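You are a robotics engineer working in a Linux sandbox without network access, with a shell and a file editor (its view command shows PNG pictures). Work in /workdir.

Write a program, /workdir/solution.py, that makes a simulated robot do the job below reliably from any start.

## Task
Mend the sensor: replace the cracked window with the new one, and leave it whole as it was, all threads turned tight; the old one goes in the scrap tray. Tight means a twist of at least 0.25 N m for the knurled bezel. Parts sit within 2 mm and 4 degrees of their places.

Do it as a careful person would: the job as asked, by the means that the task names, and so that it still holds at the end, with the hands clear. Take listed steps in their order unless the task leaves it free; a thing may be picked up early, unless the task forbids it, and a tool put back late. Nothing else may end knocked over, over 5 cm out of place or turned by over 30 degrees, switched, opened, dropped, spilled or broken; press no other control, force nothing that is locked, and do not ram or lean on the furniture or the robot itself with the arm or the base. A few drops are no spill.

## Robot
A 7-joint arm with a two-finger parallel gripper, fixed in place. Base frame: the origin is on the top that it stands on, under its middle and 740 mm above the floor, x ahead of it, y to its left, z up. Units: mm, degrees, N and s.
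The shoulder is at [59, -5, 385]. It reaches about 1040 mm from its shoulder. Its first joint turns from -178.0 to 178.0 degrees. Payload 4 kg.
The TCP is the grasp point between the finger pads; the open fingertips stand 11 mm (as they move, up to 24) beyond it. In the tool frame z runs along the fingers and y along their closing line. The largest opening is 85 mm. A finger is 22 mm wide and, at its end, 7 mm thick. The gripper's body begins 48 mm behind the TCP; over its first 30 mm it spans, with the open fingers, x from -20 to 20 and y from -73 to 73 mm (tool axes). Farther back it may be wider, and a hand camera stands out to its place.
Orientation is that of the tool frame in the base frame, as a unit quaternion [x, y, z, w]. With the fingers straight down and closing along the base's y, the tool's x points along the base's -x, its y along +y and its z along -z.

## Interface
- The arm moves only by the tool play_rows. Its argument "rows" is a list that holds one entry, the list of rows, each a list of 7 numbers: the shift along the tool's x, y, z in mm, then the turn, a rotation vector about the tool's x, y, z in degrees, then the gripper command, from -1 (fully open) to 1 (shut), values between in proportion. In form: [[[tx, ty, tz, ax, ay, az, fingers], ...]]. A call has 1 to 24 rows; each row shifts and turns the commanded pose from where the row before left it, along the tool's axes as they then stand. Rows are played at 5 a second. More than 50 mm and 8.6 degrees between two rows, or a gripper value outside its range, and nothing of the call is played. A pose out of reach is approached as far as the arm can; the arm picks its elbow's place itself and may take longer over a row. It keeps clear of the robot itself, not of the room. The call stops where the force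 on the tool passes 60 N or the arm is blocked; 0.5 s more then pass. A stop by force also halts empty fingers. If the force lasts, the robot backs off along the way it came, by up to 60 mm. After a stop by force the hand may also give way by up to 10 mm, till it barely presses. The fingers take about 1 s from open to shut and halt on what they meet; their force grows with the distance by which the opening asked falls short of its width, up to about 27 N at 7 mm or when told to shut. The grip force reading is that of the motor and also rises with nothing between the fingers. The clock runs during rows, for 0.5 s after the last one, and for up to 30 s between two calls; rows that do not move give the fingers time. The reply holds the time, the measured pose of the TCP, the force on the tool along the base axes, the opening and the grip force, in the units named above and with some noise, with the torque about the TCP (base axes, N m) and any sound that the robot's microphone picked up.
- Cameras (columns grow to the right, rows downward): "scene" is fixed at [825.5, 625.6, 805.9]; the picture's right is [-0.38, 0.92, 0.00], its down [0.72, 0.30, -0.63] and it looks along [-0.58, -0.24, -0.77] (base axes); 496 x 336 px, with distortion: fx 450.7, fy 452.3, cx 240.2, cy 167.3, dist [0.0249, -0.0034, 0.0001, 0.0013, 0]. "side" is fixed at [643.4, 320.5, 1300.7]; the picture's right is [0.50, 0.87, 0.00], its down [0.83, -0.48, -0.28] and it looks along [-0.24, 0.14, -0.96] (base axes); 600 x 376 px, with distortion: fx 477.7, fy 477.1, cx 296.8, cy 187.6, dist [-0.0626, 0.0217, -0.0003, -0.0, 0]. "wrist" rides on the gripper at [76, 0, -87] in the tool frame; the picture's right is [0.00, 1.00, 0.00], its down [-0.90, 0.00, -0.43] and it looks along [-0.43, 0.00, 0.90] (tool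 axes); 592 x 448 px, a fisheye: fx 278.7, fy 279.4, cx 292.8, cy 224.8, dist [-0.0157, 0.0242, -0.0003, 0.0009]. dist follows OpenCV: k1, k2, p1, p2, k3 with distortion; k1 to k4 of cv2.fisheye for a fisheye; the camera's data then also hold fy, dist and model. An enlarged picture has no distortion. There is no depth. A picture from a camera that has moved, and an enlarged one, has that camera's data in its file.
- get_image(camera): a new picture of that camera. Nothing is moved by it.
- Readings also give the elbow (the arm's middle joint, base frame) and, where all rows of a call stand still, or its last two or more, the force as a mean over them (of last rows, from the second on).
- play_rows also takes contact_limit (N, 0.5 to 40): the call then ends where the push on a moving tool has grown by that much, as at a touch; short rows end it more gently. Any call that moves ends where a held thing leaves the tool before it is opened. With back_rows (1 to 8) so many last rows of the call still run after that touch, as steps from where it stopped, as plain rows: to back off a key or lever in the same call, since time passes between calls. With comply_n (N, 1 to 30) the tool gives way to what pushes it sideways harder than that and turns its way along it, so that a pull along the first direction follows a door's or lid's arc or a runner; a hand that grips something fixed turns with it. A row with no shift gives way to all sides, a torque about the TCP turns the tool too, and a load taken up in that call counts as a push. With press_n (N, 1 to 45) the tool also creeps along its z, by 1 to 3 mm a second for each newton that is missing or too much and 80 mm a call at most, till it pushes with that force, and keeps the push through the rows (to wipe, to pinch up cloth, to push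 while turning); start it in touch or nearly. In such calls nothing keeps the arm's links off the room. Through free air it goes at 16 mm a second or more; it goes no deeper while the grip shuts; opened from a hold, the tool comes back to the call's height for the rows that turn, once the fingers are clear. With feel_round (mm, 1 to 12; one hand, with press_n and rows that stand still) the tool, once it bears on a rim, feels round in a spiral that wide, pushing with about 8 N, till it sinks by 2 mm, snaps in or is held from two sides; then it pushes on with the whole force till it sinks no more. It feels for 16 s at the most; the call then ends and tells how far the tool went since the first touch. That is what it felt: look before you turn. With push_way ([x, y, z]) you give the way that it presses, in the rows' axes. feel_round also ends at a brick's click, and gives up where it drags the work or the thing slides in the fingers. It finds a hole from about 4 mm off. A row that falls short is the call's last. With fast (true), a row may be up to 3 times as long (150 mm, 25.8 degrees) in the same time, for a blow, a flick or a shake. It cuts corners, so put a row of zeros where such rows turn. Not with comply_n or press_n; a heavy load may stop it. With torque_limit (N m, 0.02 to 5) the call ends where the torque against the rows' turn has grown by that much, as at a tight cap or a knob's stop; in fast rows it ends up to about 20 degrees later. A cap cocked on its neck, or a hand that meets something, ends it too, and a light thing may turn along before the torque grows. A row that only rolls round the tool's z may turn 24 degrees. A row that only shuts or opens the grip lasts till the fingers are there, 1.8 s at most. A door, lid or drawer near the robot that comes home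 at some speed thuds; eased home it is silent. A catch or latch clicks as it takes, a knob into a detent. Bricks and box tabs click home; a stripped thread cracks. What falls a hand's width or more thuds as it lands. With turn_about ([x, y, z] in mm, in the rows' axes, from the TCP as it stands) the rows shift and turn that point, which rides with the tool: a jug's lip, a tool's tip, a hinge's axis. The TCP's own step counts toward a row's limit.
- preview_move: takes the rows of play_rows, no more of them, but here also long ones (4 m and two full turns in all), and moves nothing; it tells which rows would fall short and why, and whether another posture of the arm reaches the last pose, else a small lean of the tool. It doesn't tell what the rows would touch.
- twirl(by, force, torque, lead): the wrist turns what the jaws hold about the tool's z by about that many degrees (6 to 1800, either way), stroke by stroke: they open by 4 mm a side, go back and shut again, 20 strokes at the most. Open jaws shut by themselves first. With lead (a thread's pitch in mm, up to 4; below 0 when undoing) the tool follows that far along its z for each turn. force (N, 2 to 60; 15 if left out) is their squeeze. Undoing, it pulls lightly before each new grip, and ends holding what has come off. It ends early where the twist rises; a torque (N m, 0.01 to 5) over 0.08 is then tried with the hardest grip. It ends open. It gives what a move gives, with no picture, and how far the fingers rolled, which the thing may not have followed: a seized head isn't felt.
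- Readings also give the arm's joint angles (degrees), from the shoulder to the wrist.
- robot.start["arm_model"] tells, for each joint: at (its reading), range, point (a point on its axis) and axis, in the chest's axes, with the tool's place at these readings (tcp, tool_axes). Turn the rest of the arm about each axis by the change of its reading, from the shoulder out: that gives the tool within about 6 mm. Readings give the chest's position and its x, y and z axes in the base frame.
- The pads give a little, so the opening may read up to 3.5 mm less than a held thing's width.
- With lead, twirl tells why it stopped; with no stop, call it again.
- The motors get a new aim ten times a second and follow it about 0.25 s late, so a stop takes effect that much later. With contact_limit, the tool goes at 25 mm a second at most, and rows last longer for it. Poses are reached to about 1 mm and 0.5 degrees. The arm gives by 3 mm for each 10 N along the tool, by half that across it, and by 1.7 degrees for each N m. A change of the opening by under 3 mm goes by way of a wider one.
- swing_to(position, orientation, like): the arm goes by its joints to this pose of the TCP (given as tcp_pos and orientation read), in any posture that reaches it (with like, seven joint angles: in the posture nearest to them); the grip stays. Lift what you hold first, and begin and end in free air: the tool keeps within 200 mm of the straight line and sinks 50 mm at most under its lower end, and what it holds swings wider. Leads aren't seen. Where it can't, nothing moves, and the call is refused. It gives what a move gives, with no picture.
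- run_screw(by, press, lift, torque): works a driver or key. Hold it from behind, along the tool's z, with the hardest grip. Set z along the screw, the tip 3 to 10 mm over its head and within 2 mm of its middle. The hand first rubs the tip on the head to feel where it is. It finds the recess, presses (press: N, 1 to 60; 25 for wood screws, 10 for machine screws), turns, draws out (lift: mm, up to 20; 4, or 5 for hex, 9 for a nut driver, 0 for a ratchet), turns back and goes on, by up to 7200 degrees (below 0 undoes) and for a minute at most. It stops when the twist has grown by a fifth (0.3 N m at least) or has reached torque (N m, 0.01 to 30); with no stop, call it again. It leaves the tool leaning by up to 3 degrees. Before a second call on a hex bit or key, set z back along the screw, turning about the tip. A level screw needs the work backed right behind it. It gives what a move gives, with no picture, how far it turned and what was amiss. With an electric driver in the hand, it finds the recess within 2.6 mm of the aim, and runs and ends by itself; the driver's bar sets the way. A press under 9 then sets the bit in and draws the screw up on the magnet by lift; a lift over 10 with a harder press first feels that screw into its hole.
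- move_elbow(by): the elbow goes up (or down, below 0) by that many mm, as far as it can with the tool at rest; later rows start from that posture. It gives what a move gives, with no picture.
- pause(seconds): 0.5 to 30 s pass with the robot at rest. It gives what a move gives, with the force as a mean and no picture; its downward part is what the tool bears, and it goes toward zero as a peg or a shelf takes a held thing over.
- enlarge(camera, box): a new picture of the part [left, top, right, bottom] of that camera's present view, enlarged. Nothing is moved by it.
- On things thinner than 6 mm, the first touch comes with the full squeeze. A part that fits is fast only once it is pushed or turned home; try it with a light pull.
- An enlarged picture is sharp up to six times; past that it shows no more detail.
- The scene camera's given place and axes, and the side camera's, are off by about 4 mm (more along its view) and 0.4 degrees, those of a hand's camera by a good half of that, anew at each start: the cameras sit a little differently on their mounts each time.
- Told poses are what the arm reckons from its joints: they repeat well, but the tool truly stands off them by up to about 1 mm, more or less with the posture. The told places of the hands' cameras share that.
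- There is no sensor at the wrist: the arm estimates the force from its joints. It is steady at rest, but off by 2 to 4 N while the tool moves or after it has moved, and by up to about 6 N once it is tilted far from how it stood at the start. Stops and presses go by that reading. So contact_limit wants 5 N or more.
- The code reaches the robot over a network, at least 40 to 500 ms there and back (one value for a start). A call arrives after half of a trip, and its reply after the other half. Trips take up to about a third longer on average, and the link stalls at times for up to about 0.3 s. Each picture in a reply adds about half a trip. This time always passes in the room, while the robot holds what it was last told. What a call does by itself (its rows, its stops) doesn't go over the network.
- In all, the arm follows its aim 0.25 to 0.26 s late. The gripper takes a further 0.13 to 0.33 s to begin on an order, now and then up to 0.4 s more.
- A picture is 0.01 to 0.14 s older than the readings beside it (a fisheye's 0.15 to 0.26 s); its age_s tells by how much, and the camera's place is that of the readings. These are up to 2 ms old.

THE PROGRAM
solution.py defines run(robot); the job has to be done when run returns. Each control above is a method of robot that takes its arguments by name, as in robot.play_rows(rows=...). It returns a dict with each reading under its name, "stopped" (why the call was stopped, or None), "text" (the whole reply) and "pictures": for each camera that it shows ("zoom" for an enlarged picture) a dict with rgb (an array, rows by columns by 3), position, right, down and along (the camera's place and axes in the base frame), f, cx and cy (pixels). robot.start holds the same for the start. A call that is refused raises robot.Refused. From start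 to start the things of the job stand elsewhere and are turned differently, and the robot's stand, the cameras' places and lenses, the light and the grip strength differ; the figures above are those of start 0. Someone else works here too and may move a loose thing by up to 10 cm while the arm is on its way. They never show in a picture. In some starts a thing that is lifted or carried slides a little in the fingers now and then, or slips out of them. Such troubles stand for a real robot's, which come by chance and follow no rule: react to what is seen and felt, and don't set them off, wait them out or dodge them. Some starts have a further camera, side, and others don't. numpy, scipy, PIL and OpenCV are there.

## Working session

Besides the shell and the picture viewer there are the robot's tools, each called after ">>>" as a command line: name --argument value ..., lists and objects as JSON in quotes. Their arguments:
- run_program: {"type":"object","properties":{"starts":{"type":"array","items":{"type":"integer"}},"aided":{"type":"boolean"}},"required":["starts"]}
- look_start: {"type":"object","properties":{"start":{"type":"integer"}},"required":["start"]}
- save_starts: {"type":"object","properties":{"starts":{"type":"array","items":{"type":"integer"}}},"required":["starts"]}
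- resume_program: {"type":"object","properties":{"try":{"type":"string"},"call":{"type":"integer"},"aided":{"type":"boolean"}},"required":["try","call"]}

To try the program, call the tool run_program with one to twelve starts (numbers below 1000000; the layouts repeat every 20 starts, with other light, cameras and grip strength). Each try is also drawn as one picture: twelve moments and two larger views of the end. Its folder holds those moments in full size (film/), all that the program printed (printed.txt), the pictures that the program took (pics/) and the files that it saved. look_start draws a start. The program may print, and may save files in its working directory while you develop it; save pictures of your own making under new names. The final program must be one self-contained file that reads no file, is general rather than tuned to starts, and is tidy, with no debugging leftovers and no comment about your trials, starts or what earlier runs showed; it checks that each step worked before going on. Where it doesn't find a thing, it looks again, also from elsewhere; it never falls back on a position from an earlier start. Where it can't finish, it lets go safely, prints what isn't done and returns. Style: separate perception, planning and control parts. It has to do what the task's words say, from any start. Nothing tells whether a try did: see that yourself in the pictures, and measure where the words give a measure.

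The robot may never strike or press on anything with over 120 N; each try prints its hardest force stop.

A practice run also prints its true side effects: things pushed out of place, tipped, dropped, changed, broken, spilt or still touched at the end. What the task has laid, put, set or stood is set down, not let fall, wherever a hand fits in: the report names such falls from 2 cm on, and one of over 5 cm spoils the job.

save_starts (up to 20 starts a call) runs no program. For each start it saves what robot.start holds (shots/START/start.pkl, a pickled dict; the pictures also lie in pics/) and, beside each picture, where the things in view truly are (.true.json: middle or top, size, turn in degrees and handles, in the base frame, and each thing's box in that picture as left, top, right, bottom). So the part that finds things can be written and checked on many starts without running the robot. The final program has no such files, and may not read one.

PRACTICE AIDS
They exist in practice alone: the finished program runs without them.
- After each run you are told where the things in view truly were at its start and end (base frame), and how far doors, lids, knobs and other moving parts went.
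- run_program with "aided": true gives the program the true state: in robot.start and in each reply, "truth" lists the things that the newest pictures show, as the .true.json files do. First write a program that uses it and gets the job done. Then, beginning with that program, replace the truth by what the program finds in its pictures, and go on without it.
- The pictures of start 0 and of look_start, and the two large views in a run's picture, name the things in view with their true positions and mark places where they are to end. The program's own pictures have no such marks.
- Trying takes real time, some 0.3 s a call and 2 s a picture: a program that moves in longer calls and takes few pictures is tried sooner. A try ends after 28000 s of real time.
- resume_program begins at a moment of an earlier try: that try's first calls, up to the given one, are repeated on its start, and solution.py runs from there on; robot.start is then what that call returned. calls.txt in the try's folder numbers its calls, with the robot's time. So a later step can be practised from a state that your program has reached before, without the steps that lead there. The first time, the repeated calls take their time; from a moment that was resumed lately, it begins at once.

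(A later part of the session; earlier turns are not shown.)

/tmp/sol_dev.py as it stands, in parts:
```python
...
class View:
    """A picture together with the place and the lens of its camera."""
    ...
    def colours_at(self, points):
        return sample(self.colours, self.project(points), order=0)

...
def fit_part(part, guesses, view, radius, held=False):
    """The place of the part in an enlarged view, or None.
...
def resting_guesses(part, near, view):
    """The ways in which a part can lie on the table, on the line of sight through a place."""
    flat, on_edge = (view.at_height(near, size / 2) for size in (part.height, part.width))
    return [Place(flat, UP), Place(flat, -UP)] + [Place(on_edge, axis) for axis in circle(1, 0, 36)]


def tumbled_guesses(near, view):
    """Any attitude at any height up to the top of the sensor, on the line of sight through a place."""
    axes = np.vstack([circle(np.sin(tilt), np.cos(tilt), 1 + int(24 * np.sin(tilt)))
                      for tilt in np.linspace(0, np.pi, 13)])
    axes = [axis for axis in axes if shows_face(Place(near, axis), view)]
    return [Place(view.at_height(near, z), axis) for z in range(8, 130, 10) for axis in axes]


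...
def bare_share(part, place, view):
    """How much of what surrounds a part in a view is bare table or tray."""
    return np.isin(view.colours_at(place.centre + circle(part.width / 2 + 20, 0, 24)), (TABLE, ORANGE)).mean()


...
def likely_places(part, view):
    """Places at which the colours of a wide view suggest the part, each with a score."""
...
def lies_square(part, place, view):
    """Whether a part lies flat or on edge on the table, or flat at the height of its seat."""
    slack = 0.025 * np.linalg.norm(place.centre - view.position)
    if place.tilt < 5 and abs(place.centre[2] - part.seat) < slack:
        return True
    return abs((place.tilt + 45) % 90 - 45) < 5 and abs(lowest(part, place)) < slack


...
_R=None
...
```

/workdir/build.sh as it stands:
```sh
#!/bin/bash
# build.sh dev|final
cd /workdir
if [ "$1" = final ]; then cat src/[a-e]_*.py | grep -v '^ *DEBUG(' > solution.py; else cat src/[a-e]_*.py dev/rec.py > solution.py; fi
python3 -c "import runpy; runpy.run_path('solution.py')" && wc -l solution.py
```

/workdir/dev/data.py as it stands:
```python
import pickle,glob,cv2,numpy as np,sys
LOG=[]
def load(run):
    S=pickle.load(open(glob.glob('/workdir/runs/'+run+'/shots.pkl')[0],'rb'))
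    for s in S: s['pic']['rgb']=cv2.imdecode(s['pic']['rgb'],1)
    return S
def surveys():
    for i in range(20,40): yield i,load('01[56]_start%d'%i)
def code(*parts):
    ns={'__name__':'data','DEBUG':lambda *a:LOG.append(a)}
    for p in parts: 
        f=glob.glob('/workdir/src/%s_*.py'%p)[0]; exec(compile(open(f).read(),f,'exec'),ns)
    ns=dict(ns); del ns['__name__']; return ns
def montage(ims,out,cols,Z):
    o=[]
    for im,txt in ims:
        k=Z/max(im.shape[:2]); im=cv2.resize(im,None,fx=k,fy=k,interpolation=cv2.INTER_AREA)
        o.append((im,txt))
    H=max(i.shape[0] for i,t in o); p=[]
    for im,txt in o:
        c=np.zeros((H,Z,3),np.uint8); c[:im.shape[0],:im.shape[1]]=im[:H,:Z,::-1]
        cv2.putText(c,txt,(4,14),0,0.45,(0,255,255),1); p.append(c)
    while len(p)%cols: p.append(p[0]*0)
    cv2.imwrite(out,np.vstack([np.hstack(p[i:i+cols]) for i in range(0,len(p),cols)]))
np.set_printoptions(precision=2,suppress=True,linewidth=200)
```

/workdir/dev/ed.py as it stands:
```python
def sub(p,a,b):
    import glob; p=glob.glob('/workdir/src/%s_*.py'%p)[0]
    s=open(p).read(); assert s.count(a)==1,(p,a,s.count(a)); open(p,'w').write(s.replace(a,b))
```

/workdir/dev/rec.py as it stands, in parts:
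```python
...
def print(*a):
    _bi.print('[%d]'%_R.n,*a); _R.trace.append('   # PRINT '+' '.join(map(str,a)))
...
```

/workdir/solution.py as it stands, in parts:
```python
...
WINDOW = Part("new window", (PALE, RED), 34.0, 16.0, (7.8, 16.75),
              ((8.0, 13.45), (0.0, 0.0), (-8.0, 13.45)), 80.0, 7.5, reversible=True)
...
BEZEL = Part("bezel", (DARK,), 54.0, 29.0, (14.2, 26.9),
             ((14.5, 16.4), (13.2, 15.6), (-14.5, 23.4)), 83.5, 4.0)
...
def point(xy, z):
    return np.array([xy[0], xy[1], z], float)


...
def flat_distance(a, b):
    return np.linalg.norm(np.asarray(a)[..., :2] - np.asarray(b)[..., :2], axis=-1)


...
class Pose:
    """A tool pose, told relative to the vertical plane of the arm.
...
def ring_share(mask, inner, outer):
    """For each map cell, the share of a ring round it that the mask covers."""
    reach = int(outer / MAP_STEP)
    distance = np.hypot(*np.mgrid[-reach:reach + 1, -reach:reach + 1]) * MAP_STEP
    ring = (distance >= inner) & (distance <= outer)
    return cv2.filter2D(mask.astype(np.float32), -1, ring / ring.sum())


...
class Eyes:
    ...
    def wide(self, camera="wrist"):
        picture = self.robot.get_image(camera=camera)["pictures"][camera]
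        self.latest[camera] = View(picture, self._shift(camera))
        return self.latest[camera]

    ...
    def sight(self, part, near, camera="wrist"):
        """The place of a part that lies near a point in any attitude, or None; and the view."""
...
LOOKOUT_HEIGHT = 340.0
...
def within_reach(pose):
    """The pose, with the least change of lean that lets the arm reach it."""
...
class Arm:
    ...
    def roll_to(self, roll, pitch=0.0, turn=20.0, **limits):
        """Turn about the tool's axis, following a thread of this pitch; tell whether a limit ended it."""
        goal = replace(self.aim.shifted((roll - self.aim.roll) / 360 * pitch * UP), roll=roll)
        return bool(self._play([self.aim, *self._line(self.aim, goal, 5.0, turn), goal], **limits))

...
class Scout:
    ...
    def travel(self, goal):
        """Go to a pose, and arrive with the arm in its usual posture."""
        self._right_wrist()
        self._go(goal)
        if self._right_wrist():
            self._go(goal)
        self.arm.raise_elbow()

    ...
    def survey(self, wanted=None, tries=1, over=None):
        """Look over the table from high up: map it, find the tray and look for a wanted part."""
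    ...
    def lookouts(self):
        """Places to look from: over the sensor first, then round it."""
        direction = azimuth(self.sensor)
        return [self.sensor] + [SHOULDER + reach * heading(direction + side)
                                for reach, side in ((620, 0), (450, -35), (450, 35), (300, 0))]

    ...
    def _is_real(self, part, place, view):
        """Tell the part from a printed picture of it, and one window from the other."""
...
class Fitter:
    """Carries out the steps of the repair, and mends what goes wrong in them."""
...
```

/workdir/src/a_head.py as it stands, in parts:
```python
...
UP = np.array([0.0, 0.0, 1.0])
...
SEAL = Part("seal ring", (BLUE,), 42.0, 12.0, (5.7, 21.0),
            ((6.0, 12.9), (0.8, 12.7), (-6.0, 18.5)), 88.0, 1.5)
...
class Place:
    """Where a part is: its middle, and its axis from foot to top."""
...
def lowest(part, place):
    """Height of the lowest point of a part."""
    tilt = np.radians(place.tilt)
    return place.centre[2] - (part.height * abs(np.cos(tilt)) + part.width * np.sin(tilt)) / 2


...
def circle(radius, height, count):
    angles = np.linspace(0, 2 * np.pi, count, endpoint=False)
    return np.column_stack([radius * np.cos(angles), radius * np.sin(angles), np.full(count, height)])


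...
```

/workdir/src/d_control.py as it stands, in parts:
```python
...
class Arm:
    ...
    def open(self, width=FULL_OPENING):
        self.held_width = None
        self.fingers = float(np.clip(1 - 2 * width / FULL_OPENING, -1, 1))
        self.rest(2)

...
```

View /workdir/dev/t.png

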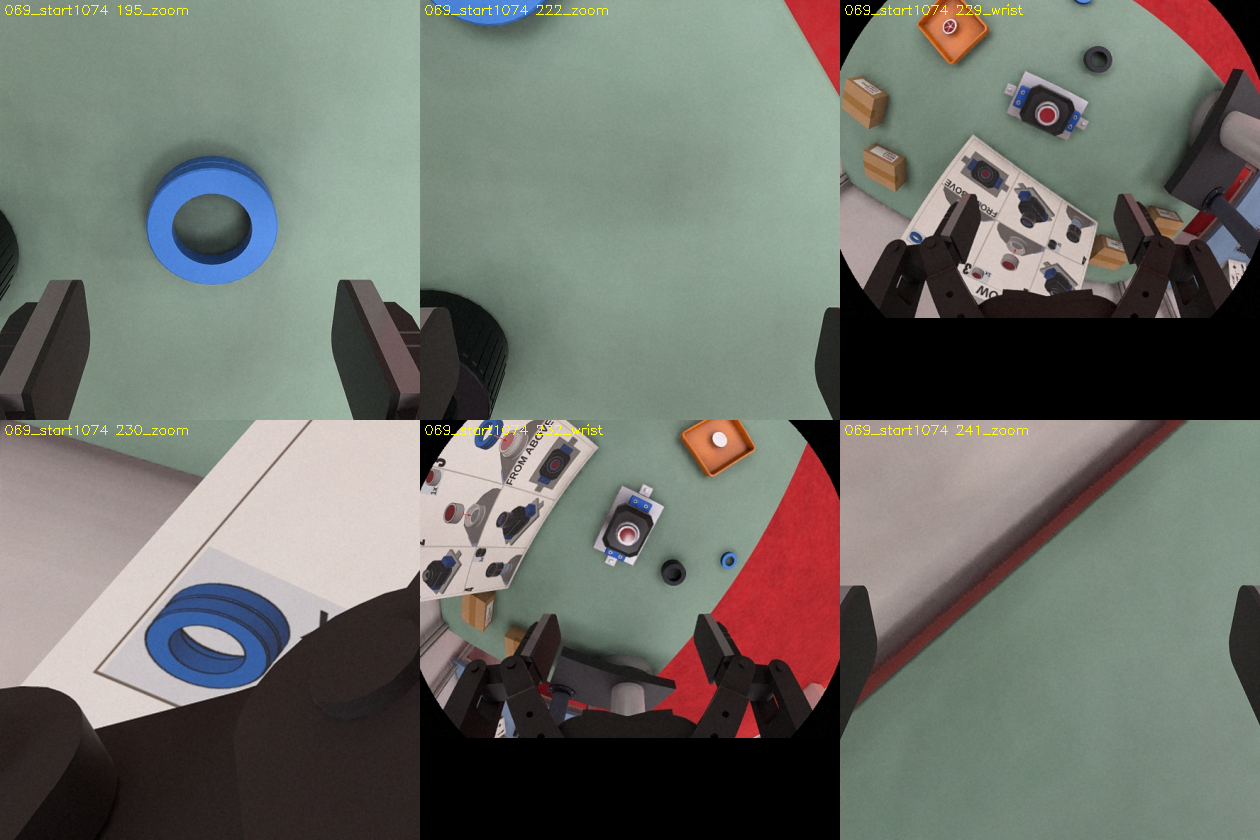

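```bash
cd /workdir; cat dev/rec.py; cat dev/x_meddle.py; cat > dev/t16.py <<'E'
from data import *
import json
globals().update(code('a','b'))
def pic(run,name):
    p='/workdir/runs/%s/pics/%s'%(run,name); j=json.load(open(p+'.json')); j['rgb']=cv2.imread(p+'.png')[...,::-1]; return j
w=View(pic('069_start1074','229_wrist')); print(likely_places(SEAL,w))
v=View(pic('069_start1074','230_zoom'),0,w.table_tint)
c=max(likely_places(SEAL,w),key=lambda e:e[0])[1]
near=Place(c-6*UP,UP)
pl=fit_part(SEAL,[near]+resting_guesses(SEAL,near.centre,v),v,40.); print(LOG)
pl=fit_part(SEAL,tumbled_guesses(near.centre,v),v,40.) or pl; print(LOG)
print(pl.centre,pl.tilt,lowest(SEAL,pl),bare_share(SEAL,pl,v),lies_square(SEAL,pl,v), v.colours_at(pl.centre+circle(41,0,24)))
E
cd dev; python3 t16.py; nproc
```

```text
import pickle as _pickle, traceback as _tb, builtins as _bi
_R=None
np.set_printoptions(suppress=True)
def DEBUG(*a):
    t=' '.join(str(np.round(x,2)) if isinstance(x,(np.ndarray,float)) else str(x) for x in a)
    if _R: _R.trace.append('   # '+t+(' | '+_R.true() if a[0] in ('DONE','SEATED') else ''))
def print(*a):
    _bi.print('[%d]'%_R.n,*a); _R.trace.append('   # PRINT '+' '.join(map(str,a)))
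class Rec:
    """Development wrapper: records pictures, calls and (if aided) the truth; the program never sees the truth."""
    def __init__(s,robot):
        s._r=robot; s.start=robot.start; s.Refused=robot.Refused; s.shots=[]; s.truth={}; s.last=robot.start; s.n=0; s.trace=[]; s._note(robot.start,'start',{})
    def true(s): return ' '.join('%s%s/%d/%d'%(n[:4],[int(v) for v in t['centre']],t['yaw'],t['tilt']) for n,t in s.truth.items() if n in ('new window','seal ring','knurled bezel','cracked window','scrap tray'))
    def _note(s,r,name,kw):
        for t in r.pop('truth',[]): s.truth[t['name']]=t
        tag='>'.join(f.name for f in _tb.extract_stack()[:-2] if f.name not in ('<module>','_run_module_as_main','_run_code','<genexpr>','<listcomp>','run','persist','_play','call'))
        if 'tcp_pos' in r and name not in ('get_image','enlarge'):
            s.last=r
            ex=[l[:130] for l in r['text'].split('\n') if not any(l.startswith(k) for k in ('t:','tcp_pos','orient','ft_f','mean f','torque','grip','joint','elbow','chest'))]
            s.trace.append('%d %s t%s %s F%s T%s w%s/%s j%s %s %s'%(s.n,tag,r['t'],r['tcp_pos'],r['ft_force'],r['torque'][2],r['grip_width'],r['gripper_force'],[int(j) for j in r['joint angles']],ex or '',s.true()))
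            ex=[e for e in ex if 'as much as was asked' not in e and 'torque grew' not in e and name not in ('move_elbow',) and not (name=='twirl' and e.startswith(('fingers','strokes','stopped: the twist')))]
            if ex: _bi.print('[%d] !!'%s.n,tag,ex)
        for cam,p in r.get('pictures',{}).items():
            q=dict(p); q['rgb']=cv2.imencode('.png',np.asarray(p['rgb']))[1]
            s.trace.append('%d %s PIC %d %s'%(s.n,tag,len(s.shots),kw.get('camera','')))
            s.shots.append(dict(n=s.n,tag='>'.join(tag.split('>')[-3:-1]),cam=cam,src=kw.get('camera',cam),pic=q,tcp=s.last['tcp_pos'],quat=s.last['orientation'],w=s.last['grip_width'],truth=dict(s.truth)))
    def __getattr__(s,name):
        def call(**kw):
            r=getattr(s._r,name)(**kw); s.n+=1; s._note(r,name,kw); return r
        return call
    def save(s):
        _pickle.dump(s.shots,open('shots.pkl','wb')); open('trace.txt','w').write('\n'.join(s.trace)+'\n')
_run=run
def run(robot):
    global _R
    _R=Rec(robot)
    try: _run(_R)
    finally: _R.save()

def meddle(f):
    rng=np.random.default_rng(int(abs(f.scout.sensor[0])*1000))
    for part in (WINDOW, SEAL, BEZEL):
        if part in f.meddled: continue
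        f.scout.survey()
        place, grasp = f.stand_up(part)
        sp=f.scout.space
        d=flat_distance(MAP, place.centre)
        sp.tops=np.where(d < part.width/2+8, 0, sp.tops); sp.layers=sp._widened(sp.tops)
        room=ndimage.distance_transform_edt(sp.tops==0)*MAP_STEP
        c=MAP[(room>part.width/2+3)&(d>50)&(d<115)]
        best=[]
        for t in c[rng.permutation(len(c))[:40]]:
            pl=Place(point(t,part.height/2),UP)
            cr=[(sp.crowding(p,part.width+FINGER_ROOM),p) for p in (grasp_pose(part,pl,r) for r in range(-150,151,30))]
            m=min(cr,key=lambda x:x[0]+0.01*abs(x[1].roll))
            if m[0]<30 and can_work_at(m[1]):
                best.append((m[0]*3+np.mean([x[0] for x in cr])*0.2+max(0,330-flat_distance(t,SHOULDER)),m[1]))
        best.sort(key=lambda x:-x[0])
        goal=next(p for _,p in best if not f.arm.meets_body(p))
        f.grip(part, place, grasp)
        f.scout.travel(goal.shifted(HOVER*UP)); f.arm.feel(goal.pos[2]-5); f.release()
        f.scout.places[part]=place; f.meddled.append(part)
        print('moved',part.name,goal.pos[:2].round(),'r',int(flat_distance(goal.pos,SHOULDER)))
_steps=Fitter.steps
def steps(f):
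    s=_steps(f); f.meddled=[]; s.insert(6,('meddle',meddle,f)); return s[:8]
Fitter.steps=steps
[(np.float32(0.5), array([-124.,  644.,   12.])), (np.float32(0.5), array([-124.,  648.,   12.])), (np.float32(0.5), array([-124.,  652.,   12.])), (np.float32(0.5), array([-120.,  632.,   12.])), (np.float32(0.5), array([-120.,  636.,   12.])), (np.float32(0.5), array([-120.,  640.,   12.])), (np.float32(0.5), array([-120.,  644.,   12.])), (np.float32(0.5), array([-120.,  648.,   12.])), (np.float32(0.5), array([-120.,  652.,   12.])), (np.float32(0.5), array([-116.,  624.,   12.])), (np.float32(0.5), array([-116.,  628.,   12.])), (np.float32(0.5), array([-116.,  632.,   12.])), (np.float32(0.5), array([-116.,  636.,   12.])), (np.float32(0.5), array([-116.,  640.,   12.])), (np.float32(0.5), array([-116.,  644.,   12.])), (np.float32(0.5), array([-116.,  648.,   12.])), (np.float32(0.5), array([-116.,  652.,   12.])), (np.float32(0.5), array([-116.,  656.,   12.])), (np.float32(0.5), array([-112.,  640.,   12.])), (np.float32(0.5), array([-112.,  644.,   12.])), (np.float32(0.5), array([-112.,  648.,   12.])), (np.float32(0.5), array([-112.,  652.,   12.])), (np.float32(0.5), array([-112.,  656.,   12.])), (np.float32(0.5), array([-112.,  660.,   12.])), (np.float32(0.5), array([-112.,  664.,   12.])), (np.float32(0.5), array([-108.,  648.,   12.])), (np.float32(0.5), array([-108.,  652.,   12.])), (np.float32(0.5), array([-108.,  656.,   12.])), (np.float32(0.5), array([-108.,  660.,   12.])), (np.float32(0.5), array([-108.,  664.,   12.])), (np.float32(0.5), array([-104.,  656.,   12.])), (np.float32(0.5), array([-104.,  660.,   12.])), (np.float32(0.5), array([-104.,  664.,   12.])), (np.float32(0.5), array([-100.,  660.,   12.])), (np.float32(0.5), array([-100.,  664.,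   12.])), (np.float32(0.45522386), array([-16., 672.,  12.])), (np.float32(0.45522386), array([-12., 672.,  12.])), (np.float32(0.45522386), array([ -8., 672.,  12.])), (np.float32(0.5), array([120., 192.,  12.])), (np.float32(0.5), array([120., 244.,  12.])), (np.float32(0.5), array([120., 248.,  12.])), (np.float32(0.5), array([124., 184.,  12.])), (np.float32(0.5), array([124., 188.,  12.])), (np.float32(0.5), array([124., 192.,  12.])), (np.float32(0.5), array([124., 196.,  12.])), (np.float32(0.5), array([124., 200.,  12.])), (np.float32(0.5), array([124., 204.,  12.])), (np.float32(0.5), array([124., 208.,  12.])), (np.float32(0.5), array([124., 212.,  12.])), (np.float32(0.5), array([124., 216.,  12.])), (np.float32(0.5), array([124., 220.,  12.])), (np.float32(0.5), array([124., 224.,  12.])), (np.float32(0.5), array([124., 228.,  12.])), (np.float32(0.5), array([124., 232.,  12.])), (np.float32(0.5), array([124., 236.,  12.])), (np.float32(0.5), array([124., 240.,  12.])), (np.float32(0.5), array([124., 244.,  12.])), (np.float32(0.5), array([128., 152.,  12.])), (np.float32(0.5), array([128., 156.,  12.])), (np.float32(0.5), array([128., 160.,  12.])), (np.float32(0.5), array([128., 164.,  12.])), (np.float32(0.5), array([128., 168.,  12.])), (np.float32(0.5), array([128., 172.,  12.])), (np.float32(0.5), array([128., 176.,  12.])), (np.float32(0.5), array([128., 180.,  12.])), (np.float32(0.5), array([128., 184.,  12.])), (np.float32(0.5), array([128., 188.,  12.])), (np.float32(0.5), array([128., 192.,  12.])), (np.float32(0.5), array([128., 196.,  12.])), (np.float32(0.5), array([128., 200.,  12.])), (np.float32(0.5), array([128., 204.,  12.])), (np.float32(0.5), array([128., 208.,  12.])), (np.float32(0.5), array([128., 212.,  12.])), (np.float32(0.5), array([128.,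 216.,  12.])), (np.float32(0.5), array([128., 220.,  12.])), (np.float32(0.5), array([128., 224.,  12.])), (np.float32(0.5), array([128., 228.,  12.])), (np.float32(0.5), array([128., 232.,  12.])), (np.float32(0.5), array([128., 236.,  12.])), (np.float32(0.5), array([128., 240.,  12.])), (np.float32(0.5), array([128., 244.,  12.])), (np.float32(0.5), array([132., 140.,  12.])), (np.float32(0.5), array([132., 144.,  12.])), (np.float32(0.5), array([132., 148.,  12.])), (np.float32(0.5), array([132., 152.,  12.])), (np.float32(0.5), array([132., 156.,  12.])), (np.float32(0.5), array([132., 160.,  12.])), (np.float32(0.5), array([132., 164.,  12.])), (np.float32(0.5), array([132., 168.,  12.])), (np.float32(0.5), array([132., 172.,  12.])), (np.float32(0.5), array([132., 176.,  12.])), (np.float32(0.5), array([132., 180.,  12.])), (np.float32(0.5), array([132., 184.,  12.])), (np.float32(0.5), array([132., 188.,  12.])), (np.float32(0.5), array([132., 192.,  12.])), (np.float32(0.5), array([132., 196.,  12.])), (np.float32(0.5), array([132., 200.,  12.])), (np.float32(0.5), array([132., 204.,  12.])), (np.float32(0.5), array([132., 208.,  12.])), (np.float32(0.5), array([132., 212.,  12.])), (np.float32(0.5), array([132., 216.,  12.])), (np.float32(0.5), array([132., 220.,  12.])), (np.float32(0.5), array([132., 224.,  12.])), (np.float32(0.5), array([132., 228.,  12.])), (np.float32(0.5), array([132., 232.,  12.])), (np.float32(0.5), array([132., 236.,  12.])), (np.float32(0.5), array([132., 240.,  12.])), (np.float32(0.5), array([136., 120.,  12.])), (np.float32(0.5), array([136., 124.,  12.])), (np.float32(0.5), array([136., 128.,  12.])), (np.float32(0.5), array([136., 132.,  12.])), (np.float32(0.5), array([136., 136.,  12.])), (np.float32(0.5), array([136., 140.,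  12.])), (np.float32(0.5), array([136., 144.,  12.])), (np.float32(0.5), array([136., 148.,  12.])), (np.float32(0.5), array([136., 152.,  12.])), (np.float32(0.5), array([136., 156.,  12.])), (np.float32(0.5), array([136., 160.,  12.])), (np.float32(0.5), array([136., 164.,  12.])), (np.float32(0.5), array([136., 168.,  12.])), (np.float32(0.5), array([136., 172.,  12.])), (np.float32(0.5), array([136., 176.,  12.])), (np.float32(0.5), array([136., 180.,  12.])), (np.float32(0.5), array([136., 184.,  12.])), (np.float32(0.5), array([136., 188.,  12.])), (np.float32(0.5), array([136., 192.,  12.])), (np.float32(0.5), array([136., 196.,  12.])), (np.float32(0.5), array([136., 200.,  12.])), (np.float32(0.5), array([136., 204.,  12.])), (np.float32(0.5), array([136., 208.,  12.])), (np.float32(0.5), array([136., 212.,  12.])), (np.float32(0.5), array([136., 216.,  12.])), (np.float32(0.5), array([136., 220.,  12.])), (np.float32(0.5), array([136., 224.,  12.])), (np.float32(0.5), array([136., 228.,  12.])), (np.float32(0.5), array([136., 232.,  12.])), (np.float32(0.5), array([136., 236.,  12.])), (np.float32(0.5), array([136., 240.,  12.])), (np.float32(0.5), array([140.,  96.,  12.])), (np.float32(0.5), array([140., 100.,  12.])), (np.float32(0.5), array([140., 104.,  12.])), (np.float32(0.5), array([140., 108.,  12.])), (np.float32(0.5), array([140., 112.,  12.])), (np.float32(0.5), array([140., 116.,  12.])), (np.float32(0.5), array([140., 120.,  12.])), (np.float32(0.5), array([140., 124.,  12.])), (np.float32(0.5), array([140., 128.,  12.])), (np.float32(0.5), array([140., 132.,  12.])), (np.float32(0.5), array([140., 136.,  12.])), (np.float32(0.5), array([140., 140.,  12.])), (np.float32(0.5), array([140., 144.,  12.])), (np.float32(0.5), array([140., 148.,  12.])),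 (np.float32(0.5), array([140., 152.,  12.])), (np.float32(0.5), array([140., 156.,  12.])), (np.float32(0.5), array([140., 160.,  12.])), (np.float32(0.5), array([140., 164.,  12.])), (np.float32(0.5), array([140., 168.,  12.])), (np.float32(0.5), array([140., 172.,  12.])), (np.float32(0.5), array([140., 176.,  12.])), (np.float32(0.5), array([140., 180.,  12.])), (np.float32(0.5), array([140., 184.,  12.])), (np.float32(0.5), array([140., 188.,  12.])), (np.float32(0.5), array([140., 192.,  12.])), (np.float32(0.5), array([140., 196.,  12.])), (np.float32(0.5), array([140., 200.,  12.])), (np.float32(0.5), array([140., 204.,  12.])), (np.float32(0.5), array([140., 208.,  12.])), (np.float32(0.5), array([140., 212.,  12.])), (np.float32(0.5), array([140., 216.,  12.])), (np.float32(0.5), array([140., 220.,  12.])), (np.float32(0.5), array([140., 224.,  12.])), (np.float32(0.5), array([140., 228.,  12.])), (np.float32(0.5), array([140., 232.,  12.])), (np.float32(0.5), array([140., 236.,  12.])), (np.float32(0.5), array([140., 240.,  12.])), (np.float32(0.5), array([144.,  88.,  12.])), (np.float32(0.5), array([144.,  92.,  12.])), (np.float32(0.5), array([144.,  96.,  12.])), (np.float32(0.5), array([144., 100.,  12.])), (np.float32(0.5), array([144., 104.,  12.])), (np.float32(0.5), array([144., 108.,  12.])), (np.float32(0.5), array([144., 112.,  12.])), (np.float32(0.5), array([144., 116.,  12.])), (np.float32(0.5), array([144., 120.,  12.])), (np.float32(0.5), array([144., 124.,  12.])), (np.float32(0.5), array([144., 128.,  12.])), (np.float32(0.5), array([144., 132.,  12.])), (np.float32(0.5), array([144., 136.,  12.])), (np.float32(0.5), array([144., 140.,  12.])), (np.float32(0.5), array([144., 144.,  12.])), (np.float32(0.5), array([144., 148.,  12.])), (np.float32(0.5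), array([144., 152.,  12.])), (np.float32(0.5), array([144., 156.,  12.])), (np.float32(0.5), array([144., 160.,  12.])), (np.float32(0.5), array([144., 164.,  12.])), (np.float32(0.5), array([144., 168.,  12.])), (np.float32(0.5), array([144., 172.,  12.])), (np.float32(0.5), array([144., 176.,  12.])), (np.float32(0.5), array([144., 180.,  12.])), (np.float32(0.5), array([144., 184.,  12.])), (np.float32(0.5), array([144., 188.,  12.])), (np.float32(0.5), array([144., 192.,  12.])), (np.float32(0.5), array([144., 196.,  12.])), (np.float32(0.5), array([144., 200.,  12.])), (np.float32(0.5), array([144., 204.,  12.])), (np.float32(0.5), array([144., 208.,  12.])), (np.float32(0.5), array([144., 212.,  12.])), (np.float32(0.5), array([144., 216.,  12.])), (np.float32(0.5), array([144., 220.,  12.])), (np.float32(0.5), array([144., 224.,  12.])), (np.float32(0.5), array([144., 228.,  12.])), (np.float32(0.5), array([144., 232.,  12.])), (np.float32(0.5), array([144., 236.,  12.])), (np.float32(0.5), array([144., 240.,  12.])), (np.float32(0.5), array([148.,  80.,  12.])), (np.float32(0.5), array([148.,  84.,  12.])), (np.float32(0.5), array([148.,  88.,  12.])), (np.float32(0.5), array([148.,  92.,  12.])), (np.float32(0.5), array([148.,  96.,  12.])), (np.float32(0.5), array([148., 100.,  12.])), (np.float32(0.5), array([148., 104.,  12.])), (np.float32(0.5), array([148., 108.,  12.])), (np.float32(0.5), array([148., 112.,  12.])), (np.float32(0.5), array([148., 116.,  12.])), (np.float32(0.5), array([148., 120.,  12.])), (np.float32(0.5), array([148., 124.,  12.])), (np.float32(0.5), array([148., 128.,  12.])), (np.float32(0.5), array([148., 132.,  12.])), (np.float32(0.5), array([148., 136.,  12.])), (np.float32(0.5), array([148., 140.,  12.])), (np.float32(0.5), array([148.,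 144.,  12.])), (np.float32(0.5), array([148., 148.,  12.])), (np.float< truncated 383859 characters >, array([1008.,  628.,   12.])), (np.float32(0.5), array([1008.,  632.,   12.])), (np.float32(0.5), array([1008.,  636.,   12.])), (np.float32(0.5), array([1008.,  640.,   12.])), (np.float32(0.5), array([1008.,  644.,   12.])), (np.float32(0.5), array([1008.,  648.,   12.])), (np.float32(0.5), array([1008.,  652.,   12.])), (np.float32(0.5), array([1008.,  656.,   12.])), (np.float32(0.5), array([1008.,  660.,   12.])), (np.float32(0.5), array([1008.,  664.,   12.])), (np.float32(0.5), array([1008.,  668.,   12.])), (np.float32(0.5), array([1012.,  488.,   12.])), (np.float32(0.5), array([1012.,  492.,   12.])), (np.float32(0.5), array([1012.,  496.,   12.])), (np.float32(0.5), array([1012.,  500.,   12.])), (np.float32(0.5), array([1012.,  504.,   12.])), (np.float32(0.5), array([1012.,  508.,   12.])), (np.float32(0.5), array([1012.,  512.,   12.])), (np.float32(0.5), array([1012.,  516.,   12.])), (np.float32(0.5), array([1012.,  520.,   12.])), (np.float32(0.5), array([1012.,  524.,   12.])), (np.float32(0.5), array([1012.,  528.,   12.])), (np.float32(0.5), array([1012.,  532.,   12.])), (np.float32(0.5), array([1012.,  536.,   12.])), (np.float32(0.5), array([1012.,  540.,   12.])), (np.float32(0.5), array([1012.,  544.,   12.])), (np.float32(0.5), array([1012.,  548.,   12.])), (np.float32(0.5), array([1012.,  552.,   12.])), (np.float32(0.5), array([1012.,  556.,   12.])), (np.float32(0.5), array([1012.,  560.,   12.])), (np.float32(0.5), array([1012.,  564.,   12.])), (np.float32(0.5), array([1012.,  568.,   12.])), (np.float32(0.5), array([1012.,  572.,   12.])), (np.float32(0.5), array([1012.,  576.,   12.])), (np.float32(0.5), array([1012.,  580.,   12.])),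 (np.float32(0.5), array([1012.,  584.,   12.])), (np.float32(0.5), array([1012.,  588.,   12.])), (np.float32(0.5), array([1012.,  592.,   12.])), (np.float32(0.5), array([1012.,  596.,   12.])), (np.float32(0.5), array([1012.,  600.,   12.])), (np.float32(0.5), array([1012.,  604.,   12.])), (np.float32(0.5), array([1012.,  608.,   12.])), (np.float32(0.5), array([1012.,  612.,   12.])), (np.float32(0.5), array([1012.,  616.,   12.])), (np.float32(0.5), array([1012.,  620.,   12.])), (np.float32(0.5), array([1012.,  624.,   12.])), (np.float32(0.5), array([1012.,  628.,   12.])), (np.float32(0.5), array([1012.,  632.,   12.])), (np.float32(0.5), array([1012.,  636.,   12.])), (np.float32(0.5), array([1012.,  640.,   12.])), (np.float32(0.5), array([1012.,  644.,   12.])), (np.float32(0.5), array([1012.,  648.,   12.])), (np.float32(0.5), array([1012.,  652.,   12.])), (np.float32(0.5), array([1012.,  656.,   12.])), (np.float32(0.5), array([1012.,  660.,   12.])), (np.float32(0.5), array([1012.,  664.,   12.])), (np.float32(0.5), array([1012.,  668.,   12.])), (np.float32(0.5), array([1016.,  488.,   12.])), (np.float32(0.5), array([1016.,  492.,   12.])), (np.float32(0.5), array([1016.,  496.,   12.])), (np.float32(0.5), array([1016.,  500.,   12.])), (np.float32(0.5), array([1016.,  504.,   12.])), (np.float32(0.5), array([1016.,  508.,   12.])), (np.float32(0.5), array([1016.,  512.,   12.])), (np.float32(0.5), array([1016.,  516.,   12.])), (np.float32(0.5), array([1016.,  520.,   12.])), (np.float32(0.5), array([1016.,  524.,   12.])), (np.float32(0.5), array([1016.,  528.,   12.])), (np.float32(0.5), array([1016.,  532.,   12.])), (np.float32(0.5), array([1016.,  536.,   12.])), (np.float32(0.5), array([1016.,  540.,   12.])), (np.float32(0.5), array([1016.,  544.,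   12.])), (np.float32(0.5), array([1016.,  548.,   12.])), (np.float32(0.5), array([1016.,  552.,   12.])), (np.float32(0.5), array([1016.,  556.,   12.])), (np.float32(0.5), array([1016.,  560.,   12.])), (np.float32(0.5), array([1016.,  564.,   12.])), (np.float32(0.5), array([1016.,  568.,   12.])), (np.float32(0.5), array([1016.,  572.,   12.])), (np.float32(0.5), array([1016.,  576.,   12.])), (np.float32(0.5), array([1016.,  580.,   12.])), (np.float32(0.5), array([1016.,  584.,   12.])), (np.float32(0.5), array([1016.,  588.,   12.])), (np.float32(0.5), array([1016.,  592.,   12.])), (np.float32(0.5), array([1016.,  596.,   12.])), (np.float32(0.5), array([1016.,  600.,   12.])), (np.float32(0.5), array([1016.,  604.,   12.])), (np.float32(0.5), array([1016.,  608.,   12.])), (np.float32(0.5), array([1016.,  612.,   12.])), (np.float32(0.5), array([1016.,  616.,   12.])), (np.float32(0.5), array([1016.,  620.,   12.])), (np.float32(0.5), array([1016.,  624.,   12.])), (np.float32(0.5), array([1016.,  628.,   12.])), (np.float32(0.5), array([1016.,  632.,   12.])), (np.float32(0.5), array([1016.,  636.,   12.])), (np.float32(0.5), array([1016.,  640.,   12.])), (np.float32(0.5), array([1016.,  644.,   12.])), (np.float32(0.5), array([1016.,  648.,   12.])), (np.float32(0.5), array([1016.,  652.,   12.])), (np.float32(0.5), array([1016.,  656.,   12.])), (np.float32(0.5), array([1016.,  660.,   12.])), (np.float32(0.5), array([1016.,  664.,   12.])), (np.float32(0.5), array([1020.,  488.,   12.])), (np.float32(0.5), array([1020.,  492.,   12.])), (np.float32(0.5), array([1020.,  496.,   12.])), (np.float32(0.5), array([1020.,  500.,   12.])), (np.float32(0.5), array([1020.,  504.,   12.])), (np.float32(0.5), array([1020.,  508.,   12.])), (np.float32(0.5), array([1020.,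  512.,   12.])), (np.float32(0.5), array([1020.,  516.,   12.])), (np.float32(0.5), array([1020.,  520.,   12.])), (np.float32(0.5), array([1020.,  524.,   12.])), (np.float32(0.5), array([1020.,  528.,   12.])), (np.float32(0.5), array([1020.,  532.,   12.])), (np.float32(0.5), array([1020.,  536.,   12.])), (np.float32(0.5), array([1020.,  540.,   12.])), (np.float32(0.5), array([1020.,  544.,   12.])), (np.float32(0.5), array([1020.,  548.,   12.])), (np.float32(0.5), array([1020.,  552.,   12.])), (np.float32(0.5), array([1020.,  556.,   12.])), (np.float32(0.5), array([1020.,  560.,   12.])), (np.float32(0.5), array([1020.,  564.,   12.])), (np.float32(0.5), array([1020.,  568.,   12.])), (np.float32(0.5), array([1020.,  572.,   12.])), (np.float32(0.5), array([1020.,  576.,   12.])), (np.float32(0.5), array([1020.,  580.,   12.])), (np.float32(0.5), array([1020.,  584.,   12.])), (np.float32(0.5), array([1020.,  588.,   12.])), (np.float32(0.5), array([1020.,  592.,   12.])), (np.float32(0.5), array([1020.,  596.,   12.])), (np.float32(0.5), array([1020.,  600.,   12.])), (np.float32(0.5), array([1020.,  604.,   12.])), (np.float32(0.5), array([1020.,  608.,   12.])), (np.float32(0.5), array([1020.,  612.,   12.])), (np.float32(0.5), array([1020.,  616.,   12.])), (np.float32(0.5), array([1020.,  620.,   12.])), (np.float32(0.5), array([1020.,  624.,   12.])), (np.float32(0.5), array([1020.,  628.,   12.])), (np.float32(0.5), array([1020.,  632.,   12.])), (np.float32(0.5), array([1020.,  636.,   12.])), (np.float32(0.5), array([1020.,  640.,   12.])), (np.float32(0.5), array([1020.,  644.,   12.])), (np.float32(0.5), array([1020.,  648.,   12.])), (np.float32(0.5), array([1020.,  652.,   12.])), (np.float32(0.5), array([1020.,  656.,   12.])), (np.float32(0.5), array([1024.,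  488.,   12.])), (np.float32(0.5), array([1024.,  492.,   12.])), (np.float32(0.5), array([1024.,  496.,   12.])), (np.float32(0.5), array([1024.,  500.,   12.])), (np.float32(0.5), array([1024.,  504.,   12.])), (np.float32(0.5), array([1024.,  508.,   12.])), (np.float32(0.5), array([1024.,  512.,   12.])), (np.float32(0.5), array([1024.,  516.,   12.])), (np.float32(0.5), array([1024.,  520.,   12.])), (np.float32(0.5), array([1024.,  524.,   12.])), (np.float32(0.5), array([1024.,  528.,   12.])), (np.float32(0.5), array([1024.,  532.,   12.])), (np.float32(0.5), array([1024.,  536.,   12.])), (np.float32(0.5), array([1024.,  540.,   12.])), (np.float32(0.5), array([1024.,  544.,   12.])), (np.float32(0.5), array([1024.,  548.,   12.])), (np.float32(0.5), array([1024.,  552.,   12.])), (np.float32(0.5), array([1024.,  556.,   12.])), (np.float32(0.5), array([1024.,  560.,   12.])), (np.float32(0.5), array([1024.,  564.,   12.])), (np.float32(0.5), array([1024.,  568.,   12.])), (np.float32(0.5), array([1024.,  572.,   12.])), (np.float32(0.5), array([1024.,  576.,   12.])), (np.float32(0.5), array([1024.,  580.,   12.])), (np.float32(0.5), array([1024.,  584.,   12.])), (np.float32(0.5), array([1024.,  588.,   12.])), (np.float32(0.5), array([1024.,  592.,   12.])), (np.float32(0.5), array([1024.,  596.,   12.])), (np.float32(0.5), array([1024.,  600.,   12.])), (np.float32(0.5), array([1024.,  604.,   12.])), (np.float32(0.5), array([1024.,  608.,   12.])), (np.float32(0.5), array([1024.,  612.,   12.])), (np.float32(0.5), array([1024.,  616.,   12.])), (np.float32(0.5), array([1024.,  620.,   12.])), (np.float32(0.5), array([1024.,  624.,   12.])), (np.float32(0.5), array([1024.,  628.,   12.])), (np.float32(0.5), array([1024.,  632.,   12.])), (np.float32(0.5), array([1024.,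  636.,   12.])), (np.float32(0.5), array([1024.,  640.,   12.])), (np.float32(0.5), array([1024.,  644.,   12.])), (np.float32(0.5), array([1024.,  648.,   12.])), (np.float32(0.5), array([1024.,  652.,   12.])), (np.float32(0.5), array([1028.,  488.,   12.])), (np.float32(0.5), array([1028.,  492.,   12.])), (np.float32(0.5), array([1028.,  496.,   12.])), (np.float32(0.5), array([1028.,  500.,   12.])), (np.float32(0.5), array([1028.,  504.,   12.])), (np.float32(0.5), array([1028.,  508.,   12.])), (np.float32(0.5), array([1028.,  512.,   12.])), (np.float32(0.5), array([1028.,  516.,   12.])), (np.float32(0.5), array([1028.,  520.,   12.])), (np.float32(0.5), array([1028.,  524.,   12.])), (np.float32(0.5), array([1028.,  528.,   12.])), (np.float32(0.5), array([1028.,  532.,   12.])), (np.float32(0.5), array([1028.,  536.,   12.])), (np.float32(0.5), array([1028.,  540.,   12.])), (np.float32(0.5), array([1028.,  544.,   12.])), (np.float32(0.5), array([1028.,  548.,   12.])), (np.float32(0.5), array([1028.,  552.,   12.])), (np.float32(0.5), array([1028.,  556.,   12.])), (np.float32(0.5), array([1028.,  560.,   12.])), (np.float32(0.5), array([1028.,  564.,   12.])), (np.float32(0.5), array([1028.,  568.,   12.])), (np.float32(0.5), array([1028.,  572.,   12.])), (np.float32(0.5), array([1028.,  576.,   12.])), (np.float32(0.5), array([1028.,  580.,   12.])), (np.float32(0.5), array([1028.,  584.,   12.])), (np.float32(0.5), array([1028.,  588.,   12.])), (np.float32(0.5), array([1028.,  592.,   12.])), (np.float32(0.5), array([1028.,  596.,   12.])), (np.float32(0.5), array([1028.,  600.,   12.])), (np.float32(0.5), array([1028.,  604.,   12.])), (np.float32(0.5), array([1028.,  608.,   12.])), (np.float32(0.5), array([1028.,  612.,   12.])), (np.float32(0.5), array([1028.,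  616.,   12.])), (np.float32(0.5), array([1028.,  620.,   12.])), (np.float32(0.5), array([1028.,  624.,   12.])), (np.float32(0.5), array([1028.,  628.,   12.])), (np.float32(0.5), array([1028.,  632.,   12.])), (np.float32(0.5), array([1028.,  636.,   12.])), (np.float32(0.5), array([1028.,  640.,   12.])), (np.float32(0.5), array([1028.,  644.,   12.])), (np.float32(0.5), array([1028.,  648.,   12.])), (np.float32(0.5), array([1028.,  652.,   12.])), (np.float32(0.5), array([1032.,  512.,   12.])), (np.float32(0.5), array([1032.,  516.,   12.])), (np.float32(0.5), array([1032.,  520.,   12.])), (np.float32(0.5), array([1032.,  524.,   12.])), (np.float32(0.5), array([1032.,  528.,   12.])), (np.float32(0.5), array([1032.,  532.,   12.])), (np.float32(0.5), array([1032.,  536.,   12.])), (np.float32(0.5), array([1032.,  540.,   12.])), (np.float32(0.5), array([1032.,  544.,   12.])), (np.float32(0.5), array([1032.,  548.,   12.])), (np.float32(0.5), array([1032.,  552.,   12.])), (np.float32(0.5), array([1032.,  556.,   12.])), (np.float32(0.5), array([1032.,  560.,   12.])), (np.float32(0.5), array([1032.,  564.,   12.])), (np.float32(0.5), array([1032.,  568.,   12.])), (np.float32(0.5), array([1032.,  572.,   12.])), (np.float32(0.5), array([1032.,  576.,   12.])), (np.float32(0.5), array([1032.,  580.,   12.])), (np.float32(0.5), array([1032.,  584.,   12.])), (np.float32(0.5), array([1032.,  588.,   12.])), (np.float32(0.5), array([1032.,  592.,   12.])), (np.float32(0.5), array([1032.,  596.,   12.])), (np.float32(0.5), array([1032.,  600.,   12.])), (np.float32(0.5), array([1032.,  604.,   12.])), (np.float32(0.5), array([1032.,  608.,   12.])), (np.float32(0.5), array([1032.,  612.,   12.])), (np.float32(0.5), array([1032.,  616.,   12.])), (np.float32(0.5), array([1032.,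  620.,   12.])), (np.float32(0.5), array([1032.,  624.,   12.])), (np.float32(0.5), array([1032.,  628.,   12.])), (np.float32(0.5), array([1032.,  632.,   12.])), (np.float32(0.5), array([1032.,  636.,   12.])), (np.float32(0.5), array([1032.,  640.,   12.])), (np.float32(0.5), array([1032.,  644.,   12.])), (np.float32(0.5), array([1032.,  648.,   12.])), (np.float32(0.5), array([1036.,  560.,   12.])), (np.float32(0.5), array([1036.,  564.,   12.])), (np.float32(0.5), array([1036.,  568.,   12.])), (np.float32(0.5), array([1036.,  572.,   12.])), (np.float32(0.5), array([1036.,  576.,   12.])), (np.float32(0.5), array([1036.,  580.,   12.])), (np.float32(0.5), array([1036.,  584.,   12.])), (np.float32(0.5), array([1036.,  588.,   12.])), (np.float32(0.5), array([1036.,  592.,   12.])), (np.float32(0.5), array([1036.,  596.,   12.])), (np.float32(0.5), array([1036.,  600.,   12.])), (np.float32(0.5), array([1036.,  604.,   12.])), (np.float32(0.5), array([1036.,  608.,   12.])), (np.float32(0.5), array([1036.,  612.,   12.])), (np.float32(0.5), array([1036.,  616.,   12.])), (np.float32(0.5), array([1036.,  620.,   12.])), (np.float32(0.5), array([1036.,  624.,   12.])), (np.float32(0.5), array([1036.,  628.,   12.])), (np.float32(0.5), array([1036.,  632.,   12.])), (np.float32(0.5), array([1036.,  636.,   12.])), (np.float32(0.5), array([1036.,  640.,   12.])), (np.float32(0.5), array([1036.,  644.,   12.])), (np.float32(0.5), array([1040.,  596.,   12.])), (np.float32(0.5), array([1040.,  600.,   12.])), (np.float32(0.5), array([1040.,  604.,   12.])), (np.float32(0.5), array([1040.,  608.,   12.])), (np.float32(0.5), array([1040.,  612.,   12.])), (np.float32(0.5), array([1040.,  616.,   12.])), (np.float32(0.5), array([1040.,  620.,   12.])), (np.float32(0.5), array([1040.,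  624.,   12.])), (np.float32(0.5), array([1040.,  628.,   12.]))]
[('fit', 'seal ring', array([683.92, 743.9 ,  55.72]), array([0.06, 0.1 , 0.99]), np.float64(0.338912664756532), np.float64(0.8055555555555556))]
[('fit', 'seal ring', array([683.92, 743.9 ,  55.72]), array([0.06, 0.1 , 0.99]), np.float64(0.338912664756532), np.float64(0.8055555555555556)), ('fit', 'seal ring', array([665.99, 687.33,  92.97]), array([-0.04, -0.03,  1.  ]), np.float64(0.6817405812103066), np.float64(0.9166666666666666))]
[665.99 687.33  92.97] 2.603970516709704 86.02375997623597 0.0 True [2 2 2 2 2 2 3 3 3 3 3 3 3 3 3 2 2 2 2 2 2 2 2 2]
2
```

```bash
cd /workdir/dev; python3 - <<'E'
from ed import sub
sub('b', '''    score = sum(weight * ring_share(np.isin(colours, kinds), inner, outer)
                for kinds, inner, outer, weight in marks)
    peaks = (score == ndimage.maximum_filter(score, 15)) & (score > 0.45)
''', '''    body, *others = (weight * ring_share(np.isin(colours, kinds), inner, outer)
                     for kinds, inner, outer, weight in marks)
    score = body + sum(others)
    peaks = (score == ndimage.maximum_filter(score, 15)) & (score > 0.45) & (body > 0.05)
''')
E
cat > x_ghost.py <<'E'

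def ghosts(f):
    s=f.scout; s.survey(); rows=[]
    for over in s.lookouts()[:4]:
        s.travel(within_reach(Pose(point(over, LOOKOUT_HEIGHT), -90.0)))
        for roll, cameras in ((-90, ["wrist"]), (0, ["wrist"]), (90, ["wrist", *(f.eyes.fixed_cameras if over is s.sensor else [])])):
            f.arm.roll_to(roll)
            for camera in cameras:
                view=f.eyes.wide(camera)
                for part in (SEAL,BEZEL,WINDOW):
                    for k,(sc,centre) in enumerate(sorted(likely_places(part, view),key=lambda e:-e[0])[:3]):
                        place, close = f.eyes.sight(part, Place(centre - part.height/2*UP, UP), camera)
                        if place:
                            t=_R.truth.get({SEAL:'seal ring',BEZEL:'knurled bezel',WINDOW:'new window'}[part],{'centre':[0,0,0]})['centre']
                            rows.append(dict(part=part.name,cam=camera,k=k,score=sc,c=place.centre,tilt=place.tilt,low=lowest(part,place),bare=bare_share(part,place,close),sq=lies_square(part,place,close),real=s._is_real(part,place,close),err=np.linalg.norm(place.centre-t),ds=flat_distance(place.centre,s.sensor),shot=len(_R.shots)-1,dist=np.linalg.norm(place.centre-close.position)))
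    _pickle.dump(rows,open('ghosts.pkl','wb'))
_steps=Fitter.steps
Fitter.steps=lambda f:_steps(f)[:1]+[('ghosts',ghosts,f)]
E
cd ..; ./build.sh dev; cat dev/x_ghost.py >> solution.py
```

```text
1580 solution.py
```

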